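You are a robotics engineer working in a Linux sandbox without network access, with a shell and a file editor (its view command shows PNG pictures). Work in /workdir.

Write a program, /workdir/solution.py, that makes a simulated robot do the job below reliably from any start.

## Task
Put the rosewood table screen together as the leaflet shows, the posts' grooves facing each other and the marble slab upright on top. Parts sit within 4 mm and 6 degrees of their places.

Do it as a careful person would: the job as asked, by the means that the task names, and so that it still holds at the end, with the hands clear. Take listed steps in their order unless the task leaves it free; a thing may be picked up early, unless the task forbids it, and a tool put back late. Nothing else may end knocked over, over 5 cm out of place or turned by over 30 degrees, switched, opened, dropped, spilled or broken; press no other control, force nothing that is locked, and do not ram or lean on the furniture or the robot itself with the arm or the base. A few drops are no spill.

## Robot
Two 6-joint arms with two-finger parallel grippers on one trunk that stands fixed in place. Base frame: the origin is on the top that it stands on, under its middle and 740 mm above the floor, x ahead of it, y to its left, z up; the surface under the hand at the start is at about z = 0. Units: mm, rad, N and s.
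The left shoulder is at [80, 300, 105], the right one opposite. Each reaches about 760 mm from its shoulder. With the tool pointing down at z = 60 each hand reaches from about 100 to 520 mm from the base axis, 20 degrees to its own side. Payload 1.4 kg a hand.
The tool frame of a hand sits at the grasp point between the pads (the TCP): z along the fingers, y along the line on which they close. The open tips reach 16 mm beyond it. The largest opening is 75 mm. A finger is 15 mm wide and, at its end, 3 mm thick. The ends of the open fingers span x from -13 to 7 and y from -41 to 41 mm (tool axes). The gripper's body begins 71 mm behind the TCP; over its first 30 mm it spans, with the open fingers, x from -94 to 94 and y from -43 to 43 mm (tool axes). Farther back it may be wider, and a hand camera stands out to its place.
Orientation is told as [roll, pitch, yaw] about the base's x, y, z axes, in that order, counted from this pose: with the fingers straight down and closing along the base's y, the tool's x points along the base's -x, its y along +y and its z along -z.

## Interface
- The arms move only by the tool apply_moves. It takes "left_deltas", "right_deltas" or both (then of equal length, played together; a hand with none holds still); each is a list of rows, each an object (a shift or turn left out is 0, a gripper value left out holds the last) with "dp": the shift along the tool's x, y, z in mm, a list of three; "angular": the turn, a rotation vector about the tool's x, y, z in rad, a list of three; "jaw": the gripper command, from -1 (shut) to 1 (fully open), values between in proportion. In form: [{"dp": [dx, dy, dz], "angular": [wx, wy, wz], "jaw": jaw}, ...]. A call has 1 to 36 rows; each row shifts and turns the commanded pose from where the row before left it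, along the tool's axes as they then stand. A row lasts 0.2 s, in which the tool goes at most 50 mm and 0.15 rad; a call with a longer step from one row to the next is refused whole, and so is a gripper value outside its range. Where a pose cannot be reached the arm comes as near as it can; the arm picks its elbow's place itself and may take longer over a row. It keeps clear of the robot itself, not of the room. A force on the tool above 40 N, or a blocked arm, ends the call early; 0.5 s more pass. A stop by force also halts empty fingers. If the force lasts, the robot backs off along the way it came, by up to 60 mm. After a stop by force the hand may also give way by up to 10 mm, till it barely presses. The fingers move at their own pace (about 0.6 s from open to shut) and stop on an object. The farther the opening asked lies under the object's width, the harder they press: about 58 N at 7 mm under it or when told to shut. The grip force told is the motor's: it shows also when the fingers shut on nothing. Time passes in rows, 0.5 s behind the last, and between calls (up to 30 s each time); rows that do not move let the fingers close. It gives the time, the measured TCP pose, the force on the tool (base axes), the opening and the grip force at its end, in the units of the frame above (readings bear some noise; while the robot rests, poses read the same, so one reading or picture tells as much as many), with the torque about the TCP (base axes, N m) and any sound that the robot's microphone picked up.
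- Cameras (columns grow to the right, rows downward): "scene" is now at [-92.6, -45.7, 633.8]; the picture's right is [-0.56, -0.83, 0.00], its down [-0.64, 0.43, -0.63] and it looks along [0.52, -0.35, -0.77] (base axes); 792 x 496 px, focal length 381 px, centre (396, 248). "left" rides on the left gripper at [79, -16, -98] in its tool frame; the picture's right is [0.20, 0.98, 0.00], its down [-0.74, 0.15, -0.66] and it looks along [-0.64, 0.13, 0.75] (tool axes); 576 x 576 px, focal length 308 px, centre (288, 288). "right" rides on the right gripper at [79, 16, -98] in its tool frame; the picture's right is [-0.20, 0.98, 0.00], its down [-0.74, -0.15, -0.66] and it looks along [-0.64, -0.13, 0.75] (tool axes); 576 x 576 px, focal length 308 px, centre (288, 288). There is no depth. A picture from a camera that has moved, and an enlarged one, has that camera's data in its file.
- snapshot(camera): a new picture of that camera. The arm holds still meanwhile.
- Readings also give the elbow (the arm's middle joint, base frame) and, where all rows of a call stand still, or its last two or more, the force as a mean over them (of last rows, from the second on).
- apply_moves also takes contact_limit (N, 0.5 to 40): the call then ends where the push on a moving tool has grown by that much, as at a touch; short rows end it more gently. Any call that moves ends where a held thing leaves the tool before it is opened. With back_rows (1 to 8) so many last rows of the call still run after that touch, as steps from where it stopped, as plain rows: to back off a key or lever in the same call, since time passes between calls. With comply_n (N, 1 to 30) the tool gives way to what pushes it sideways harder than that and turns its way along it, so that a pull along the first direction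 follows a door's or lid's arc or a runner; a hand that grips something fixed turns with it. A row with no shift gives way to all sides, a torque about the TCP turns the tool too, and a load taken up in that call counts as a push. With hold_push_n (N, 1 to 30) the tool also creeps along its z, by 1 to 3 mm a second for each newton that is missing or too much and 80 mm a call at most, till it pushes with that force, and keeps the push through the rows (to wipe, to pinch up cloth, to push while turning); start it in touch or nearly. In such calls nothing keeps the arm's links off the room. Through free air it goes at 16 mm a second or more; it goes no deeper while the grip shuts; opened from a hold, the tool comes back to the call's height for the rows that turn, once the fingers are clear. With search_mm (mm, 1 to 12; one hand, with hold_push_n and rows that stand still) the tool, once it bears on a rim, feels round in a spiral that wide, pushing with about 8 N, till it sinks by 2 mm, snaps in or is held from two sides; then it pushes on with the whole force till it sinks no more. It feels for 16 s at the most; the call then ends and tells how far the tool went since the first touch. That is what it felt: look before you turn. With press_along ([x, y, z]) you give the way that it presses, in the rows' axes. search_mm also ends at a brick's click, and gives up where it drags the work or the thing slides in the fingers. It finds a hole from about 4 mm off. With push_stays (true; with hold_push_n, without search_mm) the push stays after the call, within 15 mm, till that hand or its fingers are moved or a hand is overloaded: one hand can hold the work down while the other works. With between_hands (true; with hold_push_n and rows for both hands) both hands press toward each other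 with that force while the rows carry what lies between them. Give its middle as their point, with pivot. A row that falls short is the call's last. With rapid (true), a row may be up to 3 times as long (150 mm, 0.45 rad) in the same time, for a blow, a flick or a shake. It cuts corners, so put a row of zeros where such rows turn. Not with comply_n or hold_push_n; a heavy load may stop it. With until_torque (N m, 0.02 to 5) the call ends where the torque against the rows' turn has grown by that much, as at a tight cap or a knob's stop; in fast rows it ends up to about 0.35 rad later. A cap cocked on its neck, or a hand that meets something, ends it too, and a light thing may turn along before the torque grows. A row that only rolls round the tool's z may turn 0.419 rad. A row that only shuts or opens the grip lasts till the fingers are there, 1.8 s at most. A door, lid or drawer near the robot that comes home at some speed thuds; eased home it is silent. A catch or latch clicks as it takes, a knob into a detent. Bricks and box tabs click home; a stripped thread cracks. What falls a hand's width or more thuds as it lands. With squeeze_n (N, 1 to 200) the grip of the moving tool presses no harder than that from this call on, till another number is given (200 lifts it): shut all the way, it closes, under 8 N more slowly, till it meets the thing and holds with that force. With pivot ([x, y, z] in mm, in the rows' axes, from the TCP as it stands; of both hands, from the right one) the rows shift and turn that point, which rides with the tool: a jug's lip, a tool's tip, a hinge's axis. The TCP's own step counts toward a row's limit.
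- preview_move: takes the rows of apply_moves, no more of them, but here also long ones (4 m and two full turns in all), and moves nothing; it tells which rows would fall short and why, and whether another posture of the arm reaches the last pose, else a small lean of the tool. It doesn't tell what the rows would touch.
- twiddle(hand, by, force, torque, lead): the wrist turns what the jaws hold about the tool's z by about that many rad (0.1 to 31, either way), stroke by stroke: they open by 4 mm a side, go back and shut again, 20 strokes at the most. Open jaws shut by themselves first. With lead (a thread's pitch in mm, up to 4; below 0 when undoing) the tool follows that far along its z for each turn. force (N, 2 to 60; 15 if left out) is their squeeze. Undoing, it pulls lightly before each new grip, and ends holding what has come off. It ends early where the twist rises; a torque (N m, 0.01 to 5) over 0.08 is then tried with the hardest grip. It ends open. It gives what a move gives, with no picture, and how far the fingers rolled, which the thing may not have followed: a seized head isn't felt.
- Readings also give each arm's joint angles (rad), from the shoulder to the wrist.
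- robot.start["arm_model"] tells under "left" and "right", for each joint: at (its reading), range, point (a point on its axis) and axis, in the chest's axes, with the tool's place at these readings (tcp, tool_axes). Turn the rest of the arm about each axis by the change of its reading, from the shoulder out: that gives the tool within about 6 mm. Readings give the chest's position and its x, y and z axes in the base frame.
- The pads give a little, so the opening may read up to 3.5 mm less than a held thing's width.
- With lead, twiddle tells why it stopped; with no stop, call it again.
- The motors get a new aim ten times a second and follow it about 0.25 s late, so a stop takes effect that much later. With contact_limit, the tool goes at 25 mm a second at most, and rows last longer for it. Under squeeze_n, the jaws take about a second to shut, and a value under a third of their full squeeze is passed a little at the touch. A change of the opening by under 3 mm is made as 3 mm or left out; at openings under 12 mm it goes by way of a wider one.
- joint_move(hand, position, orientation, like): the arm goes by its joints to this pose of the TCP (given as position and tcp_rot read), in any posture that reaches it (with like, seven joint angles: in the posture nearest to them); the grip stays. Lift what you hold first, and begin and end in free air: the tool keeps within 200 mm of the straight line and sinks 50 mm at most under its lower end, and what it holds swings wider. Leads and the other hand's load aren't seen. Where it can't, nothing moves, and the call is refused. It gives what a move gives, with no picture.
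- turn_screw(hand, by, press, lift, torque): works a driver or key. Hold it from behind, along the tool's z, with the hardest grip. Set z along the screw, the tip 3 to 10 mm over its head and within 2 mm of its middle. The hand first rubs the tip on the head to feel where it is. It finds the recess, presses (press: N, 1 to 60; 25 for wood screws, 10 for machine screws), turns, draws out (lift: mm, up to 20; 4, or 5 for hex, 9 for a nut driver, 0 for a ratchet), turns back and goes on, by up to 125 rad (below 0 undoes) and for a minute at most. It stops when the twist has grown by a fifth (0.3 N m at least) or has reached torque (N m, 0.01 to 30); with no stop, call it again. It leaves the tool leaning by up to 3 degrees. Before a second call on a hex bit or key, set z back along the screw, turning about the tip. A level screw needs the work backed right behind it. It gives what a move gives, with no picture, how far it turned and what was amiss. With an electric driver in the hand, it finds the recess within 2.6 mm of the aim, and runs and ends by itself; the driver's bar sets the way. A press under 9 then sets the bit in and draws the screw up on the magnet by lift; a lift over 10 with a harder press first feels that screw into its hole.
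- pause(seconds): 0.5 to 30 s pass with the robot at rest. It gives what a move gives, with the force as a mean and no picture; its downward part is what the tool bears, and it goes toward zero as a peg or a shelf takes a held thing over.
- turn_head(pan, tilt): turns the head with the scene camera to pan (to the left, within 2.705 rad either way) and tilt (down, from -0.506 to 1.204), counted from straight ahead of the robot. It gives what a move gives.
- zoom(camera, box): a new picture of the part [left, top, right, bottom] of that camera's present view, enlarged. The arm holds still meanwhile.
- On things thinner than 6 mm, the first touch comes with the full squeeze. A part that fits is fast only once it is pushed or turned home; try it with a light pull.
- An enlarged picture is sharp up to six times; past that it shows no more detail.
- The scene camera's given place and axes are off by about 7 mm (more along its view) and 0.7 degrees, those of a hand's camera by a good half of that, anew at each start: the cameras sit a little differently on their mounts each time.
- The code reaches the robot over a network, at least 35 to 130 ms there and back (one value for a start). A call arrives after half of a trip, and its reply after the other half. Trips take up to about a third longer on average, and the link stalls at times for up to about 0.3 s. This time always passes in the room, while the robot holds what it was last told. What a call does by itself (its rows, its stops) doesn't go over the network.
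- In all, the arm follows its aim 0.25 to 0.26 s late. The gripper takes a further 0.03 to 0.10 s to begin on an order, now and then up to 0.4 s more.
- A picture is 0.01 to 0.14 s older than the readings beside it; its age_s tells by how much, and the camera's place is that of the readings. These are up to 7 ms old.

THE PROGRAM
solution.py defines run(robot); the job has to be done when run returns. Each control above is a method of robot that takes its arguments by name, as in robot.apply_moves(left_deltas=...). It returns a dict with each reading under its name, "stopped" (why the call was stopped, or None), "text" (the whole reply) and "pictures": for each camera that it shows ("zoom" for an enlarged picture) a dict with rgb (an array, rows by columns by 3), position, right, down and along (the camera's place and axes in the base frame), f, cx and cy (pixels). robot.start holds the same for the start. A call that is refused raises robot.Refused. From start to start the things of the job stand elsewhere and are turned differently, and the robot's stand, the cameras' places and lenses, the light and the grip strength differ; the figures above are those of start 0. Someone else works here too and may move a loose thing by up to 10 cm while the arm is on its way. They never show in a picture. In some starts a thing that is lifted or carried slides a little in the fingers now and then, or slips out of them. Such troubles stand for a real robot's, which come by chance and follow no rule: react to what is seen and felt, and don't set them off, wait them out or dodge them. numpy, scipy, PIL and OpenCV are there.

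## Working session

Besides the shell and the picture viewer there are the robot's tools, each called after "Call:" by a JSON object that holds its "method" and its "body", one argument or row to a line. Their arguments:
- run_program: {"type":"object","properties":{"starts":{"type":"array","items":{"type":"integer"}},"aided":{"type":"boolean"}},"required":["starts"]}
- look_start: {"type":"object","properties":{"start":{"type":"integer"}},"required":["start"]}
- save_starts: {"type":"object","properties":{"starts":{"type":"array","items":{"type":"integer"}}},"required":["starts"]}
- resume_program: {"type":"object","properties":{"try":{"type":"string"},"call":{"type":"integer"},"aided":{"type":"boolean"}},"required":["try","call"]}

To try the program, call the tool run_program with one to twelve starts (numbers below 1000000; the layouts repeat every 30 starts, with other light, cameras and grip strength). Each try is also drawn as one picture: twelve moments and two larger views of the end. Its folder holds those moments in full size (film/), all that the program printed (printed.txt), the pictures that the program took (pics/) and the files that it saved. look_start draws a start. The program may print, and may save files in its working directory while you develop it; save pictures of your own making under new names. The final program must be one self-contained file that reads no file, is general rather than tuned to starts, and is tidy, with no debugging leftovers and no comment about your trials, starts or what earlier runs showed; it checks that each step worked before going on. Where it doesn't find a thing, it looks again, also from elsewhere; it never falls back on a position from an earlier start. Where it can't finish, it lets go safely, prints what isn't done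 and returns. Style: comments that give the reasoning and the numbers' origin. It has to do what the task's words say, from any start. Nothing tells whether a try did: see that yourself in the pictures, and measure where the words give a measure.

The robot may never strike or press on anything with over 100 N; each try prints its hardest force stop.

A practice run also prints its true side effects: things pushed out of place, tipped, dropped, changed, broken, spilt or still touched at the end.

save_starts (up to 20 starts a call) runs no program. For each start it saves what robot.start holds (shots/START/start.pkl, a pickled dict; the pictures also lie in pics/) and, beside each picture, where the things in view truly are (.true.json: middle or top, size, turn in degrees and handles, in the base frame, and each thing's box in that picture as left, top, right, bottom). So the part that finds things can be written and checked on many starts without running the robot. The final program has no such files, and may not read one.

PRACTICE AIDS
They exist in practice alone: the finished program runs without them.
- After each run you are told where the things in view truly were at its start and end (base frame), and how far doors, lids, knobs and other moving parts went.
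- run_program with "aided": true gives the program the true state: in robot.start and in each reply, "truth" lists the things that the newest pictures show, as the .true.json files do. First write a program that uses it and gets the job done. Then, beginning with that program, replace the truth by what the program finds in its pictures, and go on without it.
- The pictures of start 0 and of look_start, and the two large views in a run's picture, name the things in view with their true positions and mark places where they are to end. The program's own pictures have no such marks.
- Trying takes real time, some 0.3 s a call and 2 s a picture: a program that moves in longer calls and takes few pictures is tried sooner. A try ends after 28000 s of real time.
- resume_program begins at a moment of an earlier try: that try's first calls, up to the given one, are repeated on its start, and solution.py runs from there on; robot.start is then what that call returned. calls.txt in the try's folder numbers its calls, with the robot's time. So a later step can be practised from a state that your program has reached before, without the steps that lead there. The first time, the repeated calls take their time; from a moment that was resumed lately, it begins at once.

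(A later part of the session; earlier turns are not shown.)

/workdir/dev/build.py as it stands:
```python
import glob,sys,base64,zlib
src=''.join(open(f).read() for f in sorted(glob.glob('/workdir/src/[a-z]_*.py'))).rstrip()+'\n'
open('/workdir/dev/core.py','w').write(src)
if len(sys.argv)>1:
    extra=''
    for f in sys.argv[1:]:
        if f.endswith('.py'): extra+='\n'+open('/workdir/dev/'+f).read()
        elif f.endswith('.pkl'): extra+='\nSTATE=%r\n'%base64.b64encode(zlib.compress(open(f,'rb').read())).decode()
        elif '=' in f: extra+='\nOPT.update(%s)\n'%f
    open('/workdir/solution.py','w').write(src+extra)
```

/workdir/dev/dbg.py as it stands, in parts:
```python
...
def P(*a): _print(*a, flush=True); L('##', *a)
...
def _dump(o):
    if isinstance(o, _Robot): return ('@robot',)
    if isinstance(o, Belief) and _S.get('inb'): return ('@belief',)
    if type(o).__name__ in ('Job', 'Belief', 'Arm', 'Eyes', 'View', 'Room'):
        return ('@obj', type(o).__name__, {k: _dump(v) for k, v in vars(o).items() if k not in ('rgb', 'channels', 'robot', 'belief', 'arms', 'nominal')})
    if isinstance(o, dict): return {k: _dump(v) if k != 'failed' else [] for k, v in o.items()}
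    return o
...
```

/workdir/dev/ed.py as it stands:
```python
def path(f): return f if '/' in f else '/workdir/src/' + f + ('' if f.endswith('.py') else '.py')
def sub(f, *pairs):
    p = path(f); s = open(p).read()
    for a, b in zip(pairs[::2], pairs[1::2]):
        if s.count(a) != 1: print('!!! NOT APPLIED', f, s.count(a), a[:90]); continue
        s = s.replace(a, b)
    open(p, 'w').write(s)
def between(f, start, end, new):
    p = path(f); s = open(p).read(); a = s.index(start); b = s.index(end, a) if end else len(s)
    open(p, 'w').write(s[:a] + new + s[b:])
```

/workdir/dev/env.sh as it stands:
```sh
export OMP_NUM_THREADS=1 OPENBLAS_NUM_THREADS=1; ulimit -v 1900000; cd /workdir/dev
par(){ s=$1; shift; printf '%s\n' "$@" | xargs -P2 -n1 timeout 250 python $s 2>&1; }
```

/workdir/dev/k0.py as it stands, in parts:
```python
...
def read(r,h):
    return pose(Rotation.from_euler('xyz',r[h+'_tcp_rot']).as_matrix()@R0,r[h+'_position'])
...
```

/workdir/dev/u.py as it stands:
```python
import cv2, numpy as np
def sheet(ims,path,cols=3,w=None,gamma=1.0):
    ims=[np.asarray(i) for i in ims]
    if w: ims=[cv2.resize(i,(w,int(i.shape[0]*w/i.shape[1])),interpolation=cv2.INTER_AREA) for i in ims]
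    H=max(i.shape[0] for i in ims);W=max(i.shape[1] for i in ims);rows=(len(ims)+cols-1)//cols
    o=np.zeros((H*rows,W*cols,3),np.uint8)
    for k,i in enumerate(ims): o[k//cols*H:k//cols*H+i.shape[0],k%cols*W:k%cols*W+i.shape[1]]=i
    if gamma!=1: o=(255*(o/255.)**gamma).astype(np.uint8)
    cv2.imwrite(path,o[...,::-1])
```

```bash
cd /workdir; cat src/j_job.py
```

```text
# ---------------------------------------------------------------------------------------------
# The job
# ---------------------------------------------------------------------------------------------

PRACTICE_VIEWS = 6
PUSH = 2.5             # N; enough to overcome the joints' friction and slide down a chamfer
RUB_RADII = (1.6, 2.2, 3.0, 3.0, 4.0, 5.0)
# A bar has under 1 mm of play lengthwise, so it goes in one end first: slanted, and moved aside
# so that the shoulder is clear of the post while the tenon is still over the groove.
SLANT, ASIDE = 3.5 * DEG, 2.2
LEAN = spread([0.15, 0.15, 0.05], np.array([0.7, 0.7, 1.2]))    # of a post in its mortise
SEATED = 3.0, 4.5 * DEG    # three quarters of what the task allows
MOST_STEPS, MOST_TROUBLES = 45, 12

# A place for a part: its pose in the parent's frame, how far above that it is let go, and the
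# ways from there into free air for the laden hand and for the open one.
Spot = namedtuple('Spot', 'parent pose drop laden_way open_way')
# A stretch of the way down: poses of the hand, the leading point in the tool frame, and how far
# that point may be left above its goal.
Stage = namedtuple('Stage', 'way point allowed')


class Job:
    def __init__(self, robot):
        self.robot, self.belief = robot, Belief()
        self.arms = {side: Arm(robot, self.belief, side) for side in SIDES}
        self.eyes = Eyes(robot, self.belief, self.arms)
        self.room = self.working = None
        self.practised, self.failed = set(), []
        self.steps = self.stand_moves = self.troubles = 0

    # ----- Getting about

    def space(self, side):
        return self.room.space(side, bodies_of(self.belief.scene()))

    def go(self, side, q, skin):
        if not self.arms[side].travel(self.space(side), q, skin, (ROOMY, 12.0, 6.0)):
            raise Trouble(f'the {side} arm finds no free way')

    def use(self, side):
        """Only one arm is out at a time."""
        if self.working not in (None, side):
            opening = round(self.arms[self.working].opening())
            self.go(self.working, self.room.parked[self.working], hand_skin(self.working, opening))
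        self.working = side

    def wake(self):
        """Draw both arms in, out of the head camera's way."""
        parked, reach = {}, []
        for side, arm in self.arms.items():
            start = arm.joints()
            parked[side] = np.r_[start[0], PARKED[1:]]
            reach += [apply(pose, body.corners) for q in (start, parked[side])
                      for body, pose in NOMINAL[side].bodies(q, WIDEST)]
            # Up first: the hand may start right behind the slab.
            arm.swing([start - [0, 0.3, 0, 0, 0, 0], parked[side]])
            self.eyes.mount(side)
        self.room = Room(self.belief, parked, np.vstack(reach))

    def withdraw(self):
        """From wherever the working arm is: set down what it holds, back out and draw it in."""
        if self.working is None:
            return
        side, belief = self.working, self.belief
        arm = self.arms[side]
        for name in belief.family(side)[1:]:
            if arm.opening() > 3.0:
                lowest = self.eyes.corners([name])[:, 2].min()
                self.lower(arm, descent(shift(z=-lowest) @ arm.pose(), np.zeros(3), lowest))
            self.eyes.forget(name)
        belief.load[side] = NO_LOAD
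        if arm.squeezing:
            arm.set_opening(min(arm.opening() + 12, WIDEST))
        self.back_out(arm, hand_skin(side, round(arm.opening())))
        self.use(None)

    def back_out(self, arm, skin):
        hand = arm.pose()
        way = self.space(arm.side).way_out(hand, skin)
        arm.line(shift(z=40) @ hand if way is None else along(way, hand), 5.0)

    # ----- Finding things

    def take_stock(self):
        """Check what is known and find what is missing: with the head's camera, then with a hand's."""
        self.eyes.review()
        self.eyes.survey()
        if 'stand' in self.belief.parent or 'holder' in self.belief.parent:
            self.room.widen(self.belief.scene())
            self.look_round()
        if self.eyes.lacking():
            raise Trouble(f"not found: {', '.join(self.eyes.lacking())}")
        self.room.widen(self.belief.scene())

    def look_round(self):
        """Look into the head camera's blind spots, beginning near the things that are known."""
        table = np.mgrid[0:600:30, -630:631:30, 5:6].reshape(3, -1).T.astype(float)
        table = table[inside(self.room.limits, table)]
        middle = self.belief.pose('stand' if 'stand' in self.belief.parent else 'holder')[:3, 3]
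        worth = np.exp(-np.linalg.norm(table - middle, axis=1) / 200) * (0.1 + self.eyes.hidden(table))
        for _ in range(6):
            if not self.eyes.lacking():
                return
            options = []
            for side in SIDES:
                q = self.free_postures(side)
                merit = self.eyes.in_sight(side, q, table) @ worth
                options.append((merit.max(), side, q[np.argsort(-merit)]))
            _, side, q = max(options, key=lambda option: option[0])
            self.peek(side, q)
            worth[self.eyes.in_sight(side, self.arms[side].joints()[None], table)[0]] *= 0.25

    def free_postures(self, side):
        """Random postures with the hand pointing down and so clear that the arm's errors do not matter."""
        random, space, found = np.random.default_rng(self.troubles), self.space(side), []
        for _ in range(15):
            q = random.uniform(JOINT_LOW + 0.2, JOINT_HIGH - 0.2, (10000, 6))
            tools = NOMINAL[side].tool(q)
            q = q[(tools[:, 2, 2] < -0.4) & (np.abs(tools[:, 2, 3] - 180) < 80)
                  & (np.abs(NOMINAL[side].joints(tools) - q).max(1) < 1e-6)]
            found.append(q[space.fits(q, hand_skin(side, WIDEST)[::9], 45.0)])
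        return np.vstack(found)

    def peek(self, side, postures):
        """Look from the first of the postures that the arm can get to."""
        self.use(side)
        space = self.space(side)
        if any(self.arms[side].travel(space, q, hand_skin(side, WIDEST), (35.0, ROOMY)) for q in postures[:20]):
            self.eyes.glance(side)

    def practise(self, side):
        """Look at the stand or the holder from very different postures, to learn the arm's errors."""
        q = self.free_postures(side)
        marks = np.array([self.belief.pose(name)[:3, 3] + 20 * UP for name in ('stand', 'holder')])
        q = q[self.eyes.in_sight(side, q, marks).any(1)]
        chosen = [WORKING_POSTURE]
        for _ in range(min(PRACTICE_VIEWS, len(q))):
            chosen.append(q[np.min([np.linalg.norm(q - other, axis=1) for other in chosen], 0).argmax()])
        del chosen[0]
        while chosen:
            here = self.arms[side].joints()
            nearest = chosen.pop(np.argmin([np.linalg.norm(here - other) for other in chosen]))
            self.peek(side, q[np.argsort(np.linalg.norm(q - nearest, axis=1))])
        self.practised.add(side)

    def must_see(self, side, names, extras=()):
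        """Look with the hand's camera; what is not there, nor for the head's camera, is lost."""
        for name, seen in self.eyes.look(side, [*extras, *names]).items():
            if seen is False and name in names and not self.eyes.look('scene', [name])[name]:
                if self.belief.parent[name] != side:
                    self.eyes.forget(name)
                raise Trouble(f'the {name} is not where it was')

    # ----- Handling

    def grip(self, move, spot):
        name, side, grasp = move[:3]
        arm, belief = self.arms[side], self.belief
        names = [spot.parent, name] if spot.parent else [name]
        on_part, way = inverse(belief.pose(name)) @ move.hand, spot.open_way

        def hand(back=0.0):
            return shift(*back * unit(way[0])) @ belief.pose(name) @ on_part

        arm.set_opening(grasp.opening)
        self.go(side, arm.joints_for(along(way, hand())[-1]), open_skin(side, grasp))
        self.must_see(side, names)
        arm.line([*along(way, hand())[-2::-1], hand(22.0)], 10.0)
        self.must_see(side, names)
        arm.settle(hand(RUN_UP), way[0], 1.2)
        arm.line(hand())
        if np.linalg.norm(arm.miss(hand())) > 2.0:
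            arm.learn(hand())
            arm.line(hand())
        arm.set_opening(0.0)
        if not holds(arm, grasp):
            raise Trouble(f'the grip on the {name} is {arm.opening():.0f} mm wide')
        # The pads have centred the thing and squared it up.
        off = untwist(inverse(arm.pose()) @ belief.pose(name) @ grasp.pose)
        belief.put(name, side, twist(off * [1, 0, 1, 0, 1, 0]) @ inverse(grasp.pose), spread(0.1, 0.1))
        belief.loosen(name, 0.25 * self.eyes.freedom(name))

    def lift(self, move, spot):
        """Take the held part straight up out of the spot, and on into free air."""
        name, side = move[:2]
        arm, belief = self.arms[side], self.belief
        belief.load[side] = WEIGHTS[kind_of(name)], belief.local[name][:3] @ [*shape_of(name).centre, 1]
        entry = entry_of(name, belief.pose(spot.parent) @ spot.pose, spot.parent == 'stand')
        start = arm.pose()
        lifted = shift(z=max(entry[2, 3] - belief.pose(name)[2, 3], 0) + 3) @ start
        arm.line([start, lifted])
        if spot.parent == 'stand' and self.eyes.has_risen('stand'):
            arm.line(start)
            self.let_go(move, spot)
            raise Trouble(f'the {name} sticks in the stand')
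        arm.line(along(spot.laden_way, lifted), 8.0)
        self.must_see(side, [name])

    def rub(self, arm, hand, point, reach):
        """Rub a part that has stopped short round its place, with a light push straight down.

        The rows of `reach` are the half axes of the ellipse.
        """
        here = shift(z=-arm.miss(hand, point)[2]) @ hand
        angles = np.linspace(0, 3 * np.pi, 16)
        ellipse = np.c_[np.cos(angles), np.sin(angles)] @ reach
        arm.line(shift(*ellipse.T * np.minimum(1, np.minimum(angles, angles[::-1]) / 1.5)) @ here, CREEP, PUSH, point)

    def lower(self, arm, stages, rubs=()):
        """Creep down through the stages, rubbing where the part stops short; tells whether it got through."""
        rubs = list(rubs)
        for way, point, allowed in stages:
            arm.line(way)
            while -arm.miss(way[-1], point)[2] > allowed:
                if not rubs:
                    return False
                self.rub(arm, way[-1], point, rubs.pop(0))
        return True

    def way_down(self, name, spot):
        """The hand's pose over a spot, the stages from there, and the rubs that may help, as now believed."""
        belief, kind = self.belief, kind_of(name)
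        goal, held = belief.pose(spot.parent) @ spot.pose, belief.local[name]
        hand = goal @ inverse(held)
        mouth = {None: 0.0, 'holder': SLOT_DEPTH, 'stand': TRAVEL.get(kind)}[spot.parent]
        foot = apply(inverse(hand), np.r_[goal[:2, 3], apply(goal, shape_of(name).corners)[:, 2].min()][None])[0]
        if spot.parent != 'stand' or kind not in BARS:
            stages = [Stage([shift(z=mouth - 5.5) @ hand], foot, 3.0)] if spot.parent else []
            rubs = [radius * np.eye(2) for radius in RUB_RADII if spot.parent]
            return shift(z=mouth + HOVER) @ hand, stages + descent(hand, foot, mouth - 5.5), rubs
        # The posts may lean a little, so the bar is lined up with the mouths of their grooves.
        ends = np.array([(inverse(goal) @ belief.pose(post) @ [POST_X - GROOVE_X, 0, POST_LENGTH, 1])[:2]
                         for post in self.posts()])
        span = ends[0] - ends[1]
        mouths = goal @ shift(*ends.mean(0), mouth) @ turn(Z, np.arctan(span[1] / span[0]))
        near = np.sign(inverse(held)[0, 0])    # the end on the camera's side goes first
        aside, rise = near * (ASIDE + max(GROOVE_X - abs(span[0]) / 2, 0)), TENON_X * SLANT
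        over, first, across, second = (mouths @ shift(x, 0, z) @ turn(Y, near * SLANT) @ inverse(held) for x, z in (
            (-aside, rise + HOVER), (-aside, rise - 5), (aside, rise - 5), (aside, -rise - 5)))
        tips = apply(held, np.outer([near, -near], [TENON_X, 0, 0]))
        stages = [Stage([first], tips[0], 2.8), Stage([across, second], tips[1], 2.8),
                  Stage([mouths @ shift(z=-18) @ inverse(held)], foot, 5.0)]
        # Only across the bar, and wider than usual, as the posts go along for the first 2 mm.
        rubs = [np.outer([0, radius + 1.5], goal[:2, 1]) for radius in RUB_RADII]
        return over, stages + descent(shift(z=spot.drop) @ hand, foot, mouth - 18 - spot.drop), rubs

    def posts(self):
        return [name for name in self.belief.family('stand') if kind_of(name) == 'post']

    def put(self, move, spot):
        """Carry the held part to a spot and let it down; tells whether it went home."""
        name, side, grasp = move[:3]
        arm, belief = self.arms[side], self.belief
        names = [name, spot.parent] if spot.parent else [name]
        posts = self.posts() if spot.parent == 'stand' and kind_of(name) in BARS else []
        if posts:
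            # Whatever has touched the posts may have tipped or righted them.
            for seat, post in self.progress()[0].items():
                if post in posts:
                    belief.put(post, 'stand', SEATS[seat], LEAN)
            self.eyes.look('scene', [*posts, 'stand'])

        def entry():
            pose = entry_of(name, belief.pose(spot.parent) @ spot.pose, spot.parent == 'stand')
            return pose @ inverse(belief.local[name])

        def line_up():
            over, stages, _ = self.way_down(name, spot)
            arm.settle(over, UP, 1.0 if spot.parent else 2.0, stages[0].point)

        self.go(side, arm.joints_for(along(spot.laden_way, entry())[-1]), laden_skin(side, grasp, name))
        self.must_see(side, names, posts)
        arm.line([*along(spot.laden_way, entry())[-2::-1], shift(z=6) @ entry()], 8.0)
        if spot.parent:
            self.must_see(side, names, posts)
            line_up()
            # The hand's camera judges distance along its view poorly; the head's looks across it.
            self.eyes.look('scene', names)
        self.must_see(side, names, posts)
        line_up()
        return self.lower(arm, *self.way_down(name, spot)[1:])

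    def let_go(self, move, spot):
        name, side, grasp = move[:3]
        arm, belief = self.arms[side], self.belief
        belief.load[side], end = NO_LOAD, arm.pose()
        arm.line(end)    # takes the push off
        belief.put(name, spot.parent, spot.pose, spread(0.2, 0.2))
        belief.loosen(name, 0.25 * self.eyes.freedom(name))
        arm.set_opening(grasp.opening)
        arm.line(shift(*20 * unit(spot.open_way[0])) @ end)
        arm.line(along(spot.open_way, end), 8.0)
        self.must_see(side, [spot.parent, name] if spot.parent else [name])

    def carry(self, move, source, target):
        """Take the held part to the target; if it will not go in, back to where it came from."""
        arm, at = self.arms[move.side], source
        for spot in (target, target, source):
            try:
                if at:
                    self.lift(move, at)
                else:
                    self.back_out(arm, laden_skin(move.side, move.grasp, move.name))
                at = None
                if spot.parent in (None, *self.belief.parent):
                    at = spot
                    if self.put(move, spot):
                        break
                    print(f'The {move.name} does not go home.')
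            except Trouble as trouble:
                if not holds(arm, move.grasp):
                    raise
                print(f'Trouble: {trouble}.')
                at = None
        else:
            raise Trouble(f'the {move.name} can be put nowhere')
        self.let_go(move, spot)
        if spot is source:
            raise Trouble(f'the {move.name} had to be put back')

    def drag(self, move, target):
        """Slide the stand with its parts to the target."""
        arm, belief = self.arms[move.side], self.belief
        start = belief.pose('stand')
        way = np.concatenate([start[None], straight(start, target.pose, 20, 0.1)]) @ inverse(belief.local['stand'])
        try:
            arm.line(np.concatenate([shift(z=1) @ way, way[-1:]]), 6.0)
        finally:
            pose = belief.pose('stand')
            pose = shift(*pose[:2, 3]) @ turn(Z, np.arctan2(pose[1, 0], pose[0, 0]))
            belief.put('stand', None, pose, on_table('stand', pose, 4, 3))
        self.let_go(move, target._replace(pose=pose))

    # ----- The whole

    def progress(self):
        """Which part stands in which seat, and which of these seats are done."""
        standing, filled = {}, set()
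        for name in self.belief.family('stand')[1:]:
            pose, kind = self.belief.local[name], kind_of(name)
            seat = min((seat for seat in SEATS if kind_of(seat) == kind), key=lambda seat: gap(SEATS[seat], pose)[0])
            standing[seat] = name
            if any(np.less(gap(SEATS[seat] @ symmetry, pose), SEATED).all() for symmetry in SYMMETRIES[kind]):
                filled.add(seat)
        return standing, filled

    def undone(self):
        return [seat for seat in SEATS if seat not in self.progress()[1]]

    def step(self):
        """Plan the next move from what is believed now, and make it."""
        belief, (standing, filled) = self.belief, self.progress()
        self.steps += 1
        move = Planner(self.room, belief.scene(), standing, filled, self.failed).next_move(self.stand_moves < 4)
        if move is None:
            raise Trouble('no way is found to go on')
        self.use(move.side)
        if move.side not in self.practised:
            return self.practise(move.side)
        origin, parent = belief.parent[move.name], 'stand' if move.seat else None
        source = Spot(origin, inverse(belief.pose(origin)) @ move.hand @ inverse(move.grasp.pose), 0, *move.ways[1::-1])
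        target = Spot(parent, inverse(belief.pose(parent)) @ move.goal, move.drop, *move.ways[2:])
        self.stand_moves += move.name == 'stand'
        # A grasp that has led to trouble costs more the next time.
        self.failed.append((move.name, move.side, move.grasp))
        self.grip(move, source)
        if move.name == 'stand' and standing:
            self.drag(move, target)
        else:
            self.carry(move, source, target)
        self.failed.pop()

    def work(self):
        """Step by step; after any trouble, and at the end, draw back and see how things stand."""
        while self.troubles < MOST_TROUBLES:
            try:
                self.withdraw()
                self.take_stock()
                if not self.undone() or self.steps >= MOST_STEPS:
                    return
                while self.undone() and self.steps < MOST_STEPS:
                    self.step()
            except (Trouble, self.robot.Refused) as trouble:
                self.troubles += 1
                print(f'Trouble: {trouble}.')


def along(way, pose):
    """The pose moved to each corner of a way."""
    return shift(*way.T) @ pose


def descent(hand, point, height):
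    """Stages from this height down to a pose of the hand, and a little beyond.

    The arm is so soft that an aim even a whole stage below a touch presses with under 10 N.
    """
    heights = np.linspace(height, -2.5, int(max(height + 2.5, 0) / 15) + 2)[1:]
    return [Stage([shift(z=z) @ hand], point, 5.0) for z in heights]


def holds(arm, grasp):
    """The pads give by up to 3.5 mm."""
    return -3.5 < arm.opening() - grasp.width < 2.0


def run(robot):
    job = Job(robot)
    try:
        job.wake()
        job.work()
        job.withdraw()
    except Trouble as trouble:
        print(f'Trouble: {trouble}.')
    print(f"Not done: {', '.join(job.undone())}." if job.undone() else 'The screen is put together.')
```

```bash
cd /workdir/dev; . ./env.sh; python build.py dbg.py; python -c "import ast;ast.parse(open('/workdir/solution.py').read())"; tail -3 /workdir/solution.py | cut -c1-200
```

```text
    except Exception as e: P('EXC', repr(e)); L(_tb.format_exc()); isinstance(e, (Trouble, SystemError)) or print(''.join(_tb.format_tb(e.__traceback__)[-2:])[-400:])
    _pk.dump(_OV, open('ov.pkl', 'wb')); _pk.dump(_OBS, open('obs.pkl', 'wb'))
    P(*_S.get('seq', [])); P(f"end calls {_S['calls']} pics {_S['pics']} real {_tm.time() - _S['t0']:.0f}s sim {_S['t']:.0f}s")
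```

Call:
{"method": "run_program", "body": {
  "starts": [2,6,15,12]
}}

```text
start 2: the program ran to its end; ended at 681 s after 501 calls; force stops 0; side effects: none; picture: runs/022_start2/film.png
truly, at the start (base frame, mm): screen stand middle [247.0, -188.0, 14.0], turned -143.0 degrees; grooved post middle [194.0, -400.0, 9.0], turned 89.0 degrees; grooved post middle [252.0, -411.0, 9.0], turned 99.0 degrees; carved bracket middle [140.0, 107.0, 46.0], turned 174.0 degrees; carved bracket middle [136.0, 67.0, 46.0], turned 174.0 degrees; carved bracket middle [132.0, 28.0, 46.0], turned 174.0 degrees; carved bracket middle [128.0, -12.0, 46.0], turned 174.0 degrees; carved panel middle [182.0, 43.0, 25.0], turned -96.0 degrees; cross rail middle [347.0, -389.0, 8.0], turned -125.0 degrees; marble slab middle [228.0, 38.0, 89.0], turned -96.0 degrees; large cap block middle [363.0, 360.0, 18.0], turned -82.0 degrees; small block middle [328.0, 275.0, 11.0], turned 10.0 degrees; small block middle [338.0, 210.0, 11.0], turned -76.0 degrees; leaflet middle [511.0, -197.0, 133.0], turned -89.0 degrees; small block middle [256.0, 307.0, 11.0], turned -87.0 degrees; small block middle [256.0, 239.0, 11.0], turned -99.0 degrees
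truly, at the end (base frame, mm): screen stand middle [242.0, -103.0, 14.0], turned -166.0 degrees; grooved post middle [318.0, -83.0, 82.0], turned -166.0 degrees; grooved post middle [166.0, -122.0, 82.0], turned 14.0 degrees; carved bracket middle [159.0, -94.0, 53.0], turned 104.0 degrees; carved bracket middle [136.0, 67.0, 46.0], turned 174.0 degrees; carved bracket middle [132.0, 34.0, 46.0], turned 174.0 degrees; carved bracket middle [174.0, -150.0, 53.0], turned -76.0 degrees; carved panel middle [182.0, 43.0, 25.0], turned -96.0 degrees; cross rail middle [347.0, -389.0, 8.0], turned -125.0 degrees; marble slab middle [228.0, 38.0, 89.0], turned -96.0 degrees; small block middle [256.0, 239.0, 11.0], turned -99.0 degrees; small block middle [188.0, 239.0, 11.0], turned -102.0 degrees; small block middle [338.0, 210.0, 11.0], turned -76.0 degrees; small block middle [256.0, 307.0, 11.0], turned -87.0 degrees; small block middle [328.0, 275.0, 11.0], turned 10.0 degrees; small block middle [188.0, 307.0, 11.0], turned 5.0 degrees
c277 Trouble: the grip on the bracket2 is 0 mm wide.
c342 Trouble: not found: bracket2.
c399 Trouble: not found: bracket2.
c453 Trouble: not found: bracket2.
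EXC PicklingError("Can't pickle <class '<run_path>.Grasp'>: import of module '<run_path>' failed")
c501 File "solution.py", line 2495, in _
    _save(s, f"state_{_S['calls']}.pkl")
    ~~~~~^^^^^^^^^^^^^^^^^^^^^^^^^^^^^^^
  File "solution.py", line 2516, in _save
    _pk.dump(dict(job=_dump(job), belief=_dump(job.belief), arms=_dump(job.arms), calls=_S['calls']), open(path, 'wb'))
    ~~~~~~~~^^^^^^^^^^^^^^^^^^^^^^^^^^^^^^^^^^^^^^^^^^^^^^^^^^^^^^^^^^^^^^^^^^^^^^^^^^^^^^^^^^^^^^^^^^^^^^^^^^^^^^^^^^^

sdr> sdr> p1r p2r p2r b4r b1r> b1r* b2r>
end calls 501 pics 194 real 736s sim 680s

start 6: the program ran to its end; ended at 457 s after 264 calls; force stops 0; side effects: dougong block5 tipped; dougong block5 was pushed out of place; picture: runs/022_start6/film.png
truly, at the start (base frame, mm): screen stand middle [257.0, -329.0, 14.0], turned -94.0 degrees; grooved post middle [117.0, -469.0, 9.0], turned 63.0 degrees; grooved post middle [192.0, -515.0, 9.0], turned 86.0 degrees; carved bracket middle [327.0, -24.0, 46.0], turned 172.0 degrees; carved bracket middle [321.0, -64.0, 46.0], turned 172.0 degrees; carved bracket middle [315.0, -103.0, 46.0], turned 172.0 degrees; carved bracket middle [309.0, -143.0, 46.0], turned 172.0 degrees; carved panel middle [365.0, -90.0, 25.0], turned -98.0 degrees; cross rail middle [539.0, -577.0, 8.0], turned 39.0 degrees; marble slab middle [411.0, -97.0, 89.0], turned -98.0 degrees; large cap block middle [413.0, 260.0, 18.0], turned -82.0 degrees; small block middle [306.0, 275.0, 11.0], turned -6.0 degrees; column plinth middle [328.0, 400.0, 69.0], turned -90.0 degrees; small block middle [378.0, 175.0, 11.0], turned 10.0 degrees; small block middle [306.0, 207.0, 11.0], turned -87.0 degrees; leaflet middle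 [571.0, -257.0, 133.0], turned -90.0 degrees
truly, at the end (base frame, mm): screen stand middle [264.0, 69.0, 29.0], turned -152.0 degrees; grooved post middle [117.0, -469.0, 9.0], turned 63.0 degrees; grooved post middle [192.0, -515.0, 9.0], turned 86.0 degrees; carved bracket middle [327.0, -24.0, 46.0], turned 172.0 degrees; carved bracket middle [321.0, -64.0, 46.0], turned 172.0 degrees; carved bracket middle [315.0, -103.0, 46.0], turned 172.0 degrees; carved bracket middle [309.0, -143.0, 46.0], turned 172.0 degrees; carved panel middle [365.0, -90.0, 25.0], turned -98.0 degrees; cross rail middle [539.0, -577.0, 8.0], turned 39.0 degrees; marble slab middle [411.0, -97.0, 89.0], turned -98.0 degrees; column plinth middle [328.0, 400.0, 69.0], turned -90.0 degrees; small block middle [306.0, 275.0, 11.0], turned -6.0 degrees; small block middle [238.0, 275.0, 11.0], turned -83.0 degrees; small block middle [306.0, 207.0, 11.0], turned -87.0 degrees; small block middle [238.0, 207.0, 11.0], turned 5.0 degrees; large cap block middle [413.0, 260.0, 18.0], turned -82.0 degrees
c76 The stand does not go home.
c89 The stand does not go home.
c92 Trouble: the right arm finds no free way.
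c92 Trouble: the stand can be put nowhere.
c135 Trouble: not found: stand.
c177 Trouble: not found: stand.
c219 Trouble: not found: stand.
c261 Trouble: not found: stand.
EXC SystemError('max troubles')
sdr> sdr>
end calls 264 pics 104 real 456s sim 457s

start 15: the program ran to its end; ended at 162 s after 118 calls; force stops 0; side effects: none; picture: runs/022_start15/film.png
truly, at the start (base frame, mm): screen stand middle [98.0, -145.0, 14.0], turned -15.0 degrees; grooved post middle [172.0, -324.0, 9.0], turned 92.0 degrees; grooved post middle [299.0, -407.0, 9.0], turned 72.0 degrees; carved bracket middle [102.0, 104.0, 46.0], turned -165.0 degrees; carved bracket middle [113.0, 65.0, 46.0], turned -165.0 degrees; carved bracket middle [123.0, 26.0, 46.0], turned -165.0 degrees; carved bracket middle [133.0, -12.0, 46.0], turned -165.0 degrees; carved panel middle [164.0, 58.0, 25.0], turned -75.0 degrees; cross rail middle [300.0, -141.0, 8.0], turned -69.0 degrees; marble slab middle [209.0, 70.0, 89.0], turned -75.0 degrees; small block middle [338.0, 260.0, 11.0], turned -76.0 degrees; small block middle [328.0, 325.0, 11.0], turned 10.0 degrees; large cap block middle [363.0, 410.0, 18.0], turned -82.0 degrees; leaflet middle [538.0, -214.0, 133.0], turned -92.0 degrees; small block middle [256.0, 289.0, 11.0], turned -99.0 degrees; small block middle [256.0, 357.0, 11.0], turned -87.0 degrees
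truly, at the end (base frame, mm): screen stand middle [98.0, -145.0, 14.0], turned -15.0 degrees; grooved post middle [172.0, -324.0, 9.0], turned 92.0 degrees; carved bracket middle [102.0, 104.0, 46.0], turned -165.0 degrees; carved bracket middle [113.0, 65.0, 46.0], turned -165.0 degrees; carved bracket middle [123.0, 26.0, 46.0], turned -165.0 degrees; carved bracket middle [133.0, -12.0, 46.0], turned -165.0 degrees; carved panel middle [164.0, 58.0, 25.0], turned -75.0 degrees; cross rail middle [309.0, -193.0, 8.0], turned 131.0 degrees; marble slab middle [209.0, 70.0, 89.0], turned -75.0 degrees; slotted holder middle [160.0, 57.0, 11.0], turned -75.0 degrees; small block middle [256.0, 289.0, 11.0], turned -99.0 degrees; small block middle [328.0, 325.0, 11.0], turned 10.0 degrees; small block middle [338.0, 260.0, 11.0], turned -76.0 degrees; small block middle [256.0, 357.0, 11.0], turned -87.0 degrees; small block middle [188.0, 289.0, 11.0], turned -102.0 degrees; small block middle [188.0, 357.0, 11.0], turned 5.0 degrees
c83 Trouble: the right arm was stopped in row 1 (right hand): the held thing left the tool; the commanded pose is now the measured one.
EXC PicklingError("Can't pickle <class '<run_path>.Grasp'>: import of module '<run_path>' failed")
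c118 File "solution.py", line 2495, in _
    _save(s, f"state_{_S['calls']}.pkl")
    ~~~~~^^^^^^^^^^^^^^^^^^^^^^^^^^^^^^^
  File "solution.py", line 2516, in _save
    _pk.dump(dict(job=_dump(job), belief=_dump(job.belief), arms=_dump(job.arms), calls=_S['calls']), open(path, 'wb'))
    ~~~~~~~~^^^^^^^^^^^^^^^^^^^^^^^^^^^^^^^^^^^^^^^^^^^^^^^^^^^^^^^^^^^^^^^^^^^^^^^^^^^^^^^^^^^^^^^^^^^^^^^^^^^^^^^^^^^

rlr> rlr> rlr>
end calls 118 pics 51 real 191s sim 161s

start 12: the program ran to its end; ended at 411 s after 239 calls; force stops 0; side effects: none; picture: runs/022_start12/film.png
truly, at the start (base frame, mm): screen stand middle [270.0, -301.0, 14.0], turned -59.0 degrees; grooved post middle [91.0, -466.0, 9.0], turned 80.0 degrees; grooved post middle [322.0, -556.0, 9.0], turned 85.0 degrees; carved bracket middle [160.0, 7.0, 46.0], turned 178.0 degrees; carved bracket middle [158.0, -33.0, 46.0], turned 178.0 degrees; carved bracket middle [157.0, -73.0, 46.0], turned 178.0 degrees; carved bracket middle [155.0, -113.0, 46.0], turned 178.0 degrees; carved panel middle [206.0, -55.0, 25.0], turned -92.0 degrees; cross rail middle [415.0, -354.0, 8.0], turned -98.0 degrees; marble slab middle [251.0, -56.0, 89.0], turned -92.0 degrees; large cap block middle [413.0, 260.0, 18.0], turned -82.0 degrees; small block middle [306.0, 275.0, 11.0], turned -6.0 degrees; column plinth middle [328.0, 400.0, 69.0], turned -90.0 degrees; small block middle [378.0, 175.0, 11.0], turned 10.0 degrees; small block middle [306.0, 207.0, 11.0], turned -87.0 degrees; small block middle [238.0, 275.0, 11.0], turned -83.0 degrees
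truly, at the end (base frame, mm): screen stand middle [284.0, -428.0, 14.0], turned 2.0 degrees; grooved post middle [362.0, -426.0, 82.0], turned -178.0 degrees; grooved post middle [206.0, -430.0, 82.0], turned 92.0 degrees; carved bracket middle [160.0, 7.0, 46.0], turned 178.0 degrees; carved bracket middle [158.0, -33.0, 46.0], turned 178.0 degrees; carved bracket middle [157.0, -73.0, 46.0], turned 178.0 degrees; carved bracket middle [155.0, -113.0, 46.0], turned 178.0 degrees; carved panel middle [206.0, -55.0, 25.0], turned -92.0 degrees; cross rail middle [415.0, -354.0, 8.0], turned -98.0 degrees; marble slab middle [251.0, -56.0, 89.0], turned -92.0 degrees; column plinth middle [328.0, 400.0, 69.0], turned -90.0 degrees; small block middle [306.0, 275.0, 11.0], turned -6.0 degrees; small block middle [238.0, 275.0, 11.0], turned -83.0 degrees; small block middle [306.0, 207.0, 11.0], turned -87.0 degrees; small block middle [238.0, 207.0, 11.0], turned 5.0 degrees; large cap block middle [413.0, 260.0, 18.0], turned -82.0 degrees
c179 The post2 does not go home.
c203 The post2 does not go home.
c230 Trouble: the post2 had to be put back.
EXC PicklingError("Can't pickle <class '<run_path>.Grasp'>: import of module '<run_path>' failed")
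c239 File "solution.py", line 2495, in _
    _save(s, f"state_{_S['calls']}.pkl")
    ~~~~~^^^^^^^^^^^^^^^^^^^^^^^^^^^^^^^
  File "solution.py", line 2516, in _save
    _pk.dump(dict(job=_dump(job), belief=_dump(job.belief), arms=_dump(job.arms), calls=_S['calls']), open(path, 'wb'))
    ~~~~~~~~^^^^^^^^^^^^^^^^^^^^^^^^^^^^^^^^^^^^^^^^^^^^^^^^^^^^^^^^^^^^^^^^^^^^^^^^^^^^^^^^^^^^^^^^^^^^^^^^^^^^^^^^^^^

sdr> sdr> p1r* p2r p2r****************
end calls 239 pics 75 real 518s sim 408s
```

```bash
cd /workdir/dev; . ./env.sh; python - <<'E'
from ed import *
s=open('dbg.py').read()
s=s.replace("""{k: _dump(v) for k, v in vars(o).items() if k not in ('rgb', 'channels', 'robot', 'belief', 'arms', 'nominal')})""","""{k: [] if k == 'failed' else _dump(v) for k, v in vars(o).items() if k not in ('rgb', 'channels', 'robot', 'belief', 'arms', 'nominal')})""")
s=s.replace("""    _pk.dump(dict(job=_dump(job), belief=_dump(job.belief), arms=_dump(job.arms), calls=_S['calls']), open(path, 'wb'))""","""    try: _pk.dump(dict(job=_dump(job), belief=_dump(job.belief), arms=_dump(job.arms), calls=_S['calls']), open(path, 'wb'))
    except Exception as e: P('save failed', repr(e))""")
open('dbg.py','w').write(s)
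E
cat lg; cat so.py; ./lg 22_start2 225 290 | cut -c1-220
```

```text
#!/bin/bash
# lg RUN_START FROM TO [extra grep -v]
f=$(ls -d /workdir/runs/0*$1/log.txt | head -1)
grep -v -E "swing|\]   at |ways|learn miss${4:+|$4}" $f | awk -F'[][]' -v a=$2 -v b=$3 '$2+0>=a && $2+0<=b' | cut -c1-160 | sed -E 's/ +/ /g; s/\[ /[/g'
import pickle,sys,glob,cv2
from u import sheet
d=glob.glob(f"/workdir/runs/0*{sys.argv[1]}")[0];O=pickle.load(open(d+'/ov.pkl','rb'));idx=[]
for a in sys.argv[2:]:
    idx+=list(range(len(O)))[slice(*[int(x) if x else None for x in a.split(':')])] if ':' in a else [int(a)]
sheet([cv2.imdecode(O[i],1)[...,::-1] for i in idx],'/tmp/a.png',cols=4 if len(idx)>6 else 3)
[226] fit 88 c226 r bracket1 True 0.59/0.62 sh0.67 f 862 [0. -0. 0.3 0.3 -0.2 -0.1]
[227] line to [292.4 -197.3 104.5] miss [-1.2 1.1 0.4] F [-1.7 -0.3 -0.1] w 11.1
[228] fit 89 c228 r bracket1 True 0.59/0.61 sh0.69 f 866 [0. -0.1 0.2 0.1 -0.1 -0.1]
[229] line to [292.4 -197.3 83.6] miss [-1. 1.2 0.2] F [0.3 -0.5 0.7] w 11.1
[229] settled [-0.9 1.6 0.3] rot [0.1 -0.3 0. ] F [0.3 -0.5 0.7]
[230] line to [292.4 -197.3 73.1] miss [-0.2 -0.5 -3.3] F [1.7 -0.1 5.4] w 11.1
[231] line to [292.6 -196.7 76.4] miss [0.5 0.9 -0.5] F [-2.1 -1. -1.6] w 11.1
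[232] jaw 27.5 -> 27.4
[233] line to [292.6 -196.7 96.4] miss [0.9 -1.1 0.6] F [0.1 -1.2 -0.8] w 27.4
[234] line to [292.6 -196.7 116.4] miss [1.7 0.9 0.2] F [1.5 1.1 -0.2] w 27.4
[235] fit 90 c235 r bracket1 True 0.59/0.59 sh1.00 f 846 [0.1 -0.8 0.9 0.2 -0.4 -0.3]
[235] ## c235 406s plan(0s) bracket1:r -> bracket1 tilt 55 drop 0
[236] jaw 20 -> 20.4
[240] fit 91 c240 r bracket1 True 0.76/0.77 sh0.68 f 815 [-0.6 0.6 -0.6 -0.2 0.1 0.8]
[241] line to [271.4 -190.1 72.9] miss [-0.3 -0.8 -0.6] F [0.8 -0.7 0.5] w 20.4
[242] fit 92 c242 r bracket1 True 0.70/0.70 sh1.00 f 596 [-1.2 -0. 0.1 -0.3 0. -0.1]
[243] line to [270.5 -189.9 62.9] miss [0.7 -0.2 0.4] F [-0.3 0.7 1.5] w 20.4
[243] settled [0.7 -0.2 0.4] rot [0.1 -0.2 0.1] F [-0.3 0.7 1.5]
[244] line to [270.5 -189.9 50.9] miss [0.2 -0.7 0.2] F [0.3 -0.9 1.8] w 20.4
[245] jaw 0.0 -> 7.0
[246] line to [270.1 -189.3 76.2] miss [-0.2 0.7 1.7] F [-0.4 0.6 -2.2] w 7.0
[247] line to [270.1 -189.3 84.2] miss [-0.1 -0.3 1.2] F [0.1 -0.2 -2. ] w 7.0
[248] fit 93 c248 r bracket1 True 0.79/0.79 sh0.53 f 573 [-0.2 0.1 -0. -0. -0.4 -0.1]
[252] fit 94 c252 r bracket1 True 0.71/0.73 sh0.53 f 438 [-0.3 0.1 0. 0.1 0. -0.1]
[252] fit 95 c252 r stand True 0.60/0.60 sh0.57 f 438 [-0.1 1. 0.2 0. -0.1 -0.2]
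[253] line to [174.6 -158.7 92.3] miss [-0.4 1. -0.4] F [1.9 -1.2 1.6] w 7.0
[254] fit 96 c254 r bracket1 True 0.68/0.70 sh0.53 f 396 [-0.1 0. 0.1 0.1 -0. -0. ]
[254] fit 97 c254 r stand True 0.62/0.62 sh0.53 f 396 [-0.7 -0.6 0.5 -0. 0.2 0.2]
[255] line to [173.7 -154.7 86.2] miss [0.2 0.3 -0.7] F [0.3 -0.7 1. ] w 7.0
[255] settled [0. 0.4 -0.7] rot [-0.3 -0.2 -0.1] F [0.3 -0.7 1. ]
[256] fit 98 c256 s stand True 0.51/0.51 sh0.83 f 1186 [-0.5 0.1 -0. -0. 0.1 -0. ]
[257] fit 99 c257 r bracket1 True 0.64/0.67 sh0.53 f 385 [-0.1 0. 0.1 0.1 0. -0. ]
[257] fit 100 c257 r stand True 0.65/0.65 sh0.50 f 385 [-0.1 -0.5 -0.1 0. 0. 0.1]
[258] line to [174.1 -154.3 86.2] miss [0.1 0.4 0.2] F [0.2 -0.7 0.9] w 7.0
[258] settled [0.4 0.6 0.3] rot [0.2 -0.1 -0.3] F [0.2 -0.7 0.9]
[259] line to [174.1 -154.3 72.7] miss [-0.7 -0.9 -3.5] F [0.4 -2.3 5.9] w 7.0
[260] line to [174.1 -154.3 76.2] miss [-0.5 2.9 4.7] F [-1.7 0.9 -1.2] w 7.0
[260] ## rub 1.6 [-0.7 -0.9 -3.5] -> [-0.9 3.8 1.4]
[261] line to [174.1 -154.3 61.7] miss [-1.2 0.2 -3. ] F [1.5 -2.1 5.7] w 7.0
[262] line to [175.2 -154.4 64.6] miss [0.3 0.2 -0.1] F [-1. 0.2 -0.5] w 7.0
[263] jaw 20 -> 20.0
[264] line to [178.1 -165.1 81.3] miss [0.4 -0. -0.1] F [-1.5 0.5 -1.4] w 20.0
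[265] line to [182.2 -180.1 104.6] miss [-0. -1.7 -0.4] F [-1.7 2. -1. ] w 20.0
[266] fit 101 c266 r stand True 0.55/0.55 sh0.65 f 430 [0.6 0.6 0.4 0. -0.1 -0.2]
[266] fit 102 c266 r bracket1 True 0.70/0.70 sh0.77 f 430 [0. -0.1 0.3 0. -0.7 0.5]
[266] ## c266 460s plan(1s) bracket2:r -> ([280.0, -190.0], 0) tilt 15 drop 0
[267] jaw 27.5 -> 28.1
[272] fit 103 c272 r holder True 0.57/0.56 sh0.51 f 360 [0.4 -0.3 0. 0. 0.1 -0.1]
[272] fit 104 c272 r bracket2 True 0.43/0.47 sh0.84 f 360 [-0.1 -0.1 0.3 0.2 0.1 -0.3]
[273] line to [139.7 21.5 105.2] miss [0.5 0.3 2.6] F [0.7 2.4 0.1] w 28.1
[274] fit 105 c274 r holder True 0.60/0.60 sh0.45 f 308 [0.5 0.1 0.1 0. -0. -0.1]
[274] fit 106 c274 r bracket2 True 0.38/0.41 sh0.84 f 308 [0. -0.1 0.1 -0. -0. -0.2]
[275] line to [139.9 21.6 95.2] miss [-0.6 0.5 1. ] F [0. 1.8 0.4] w 28.1
[275] settled [-0.6 0.5 1. ] rot [-0.1 -0.2 -0.3] F [0. 1.8 0.4]
[276] line to [139.9 21.6 83.2] miss [-0.9 -0.3 0.5] F [0.6 -0.2 1.8] w 28.1
[277] jaw 0.0 -> 0.0
[277] ## c277 Trouble: the grip on the bracket2 is 0 mm wide.
[278] jaw 12.0 -> 11.8
[279] line to [140.6 22. 123.1] miss [-0.2 0.3 2. ] F [0.6 -0.5 -1.7] w 11.8
[282] ## take stock
[283] fit 107 c283 s holder True 0.47/0.47 sh0.71 f 977 [-0.3 -0.1 -0.1 -0. 0. -0.2]
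[283] fit 108 c283 s bracket2 False 0.12/0.26 sh0.58 f 977 [-0.6 1.1 -0.3 -2.4 -0.9 2.4]
[284] fit 109 c284 s stand True 0.51/0.52 sh0.81 f 1198 [-0.2 -0.3 -0. -0. -0. 0. ]
[285] fit 110 c285 s rail True 0.77/0.78 sh1.00 f 1774 [-0.3 -0.5 -0.2 -0. 0. 0.1]
```

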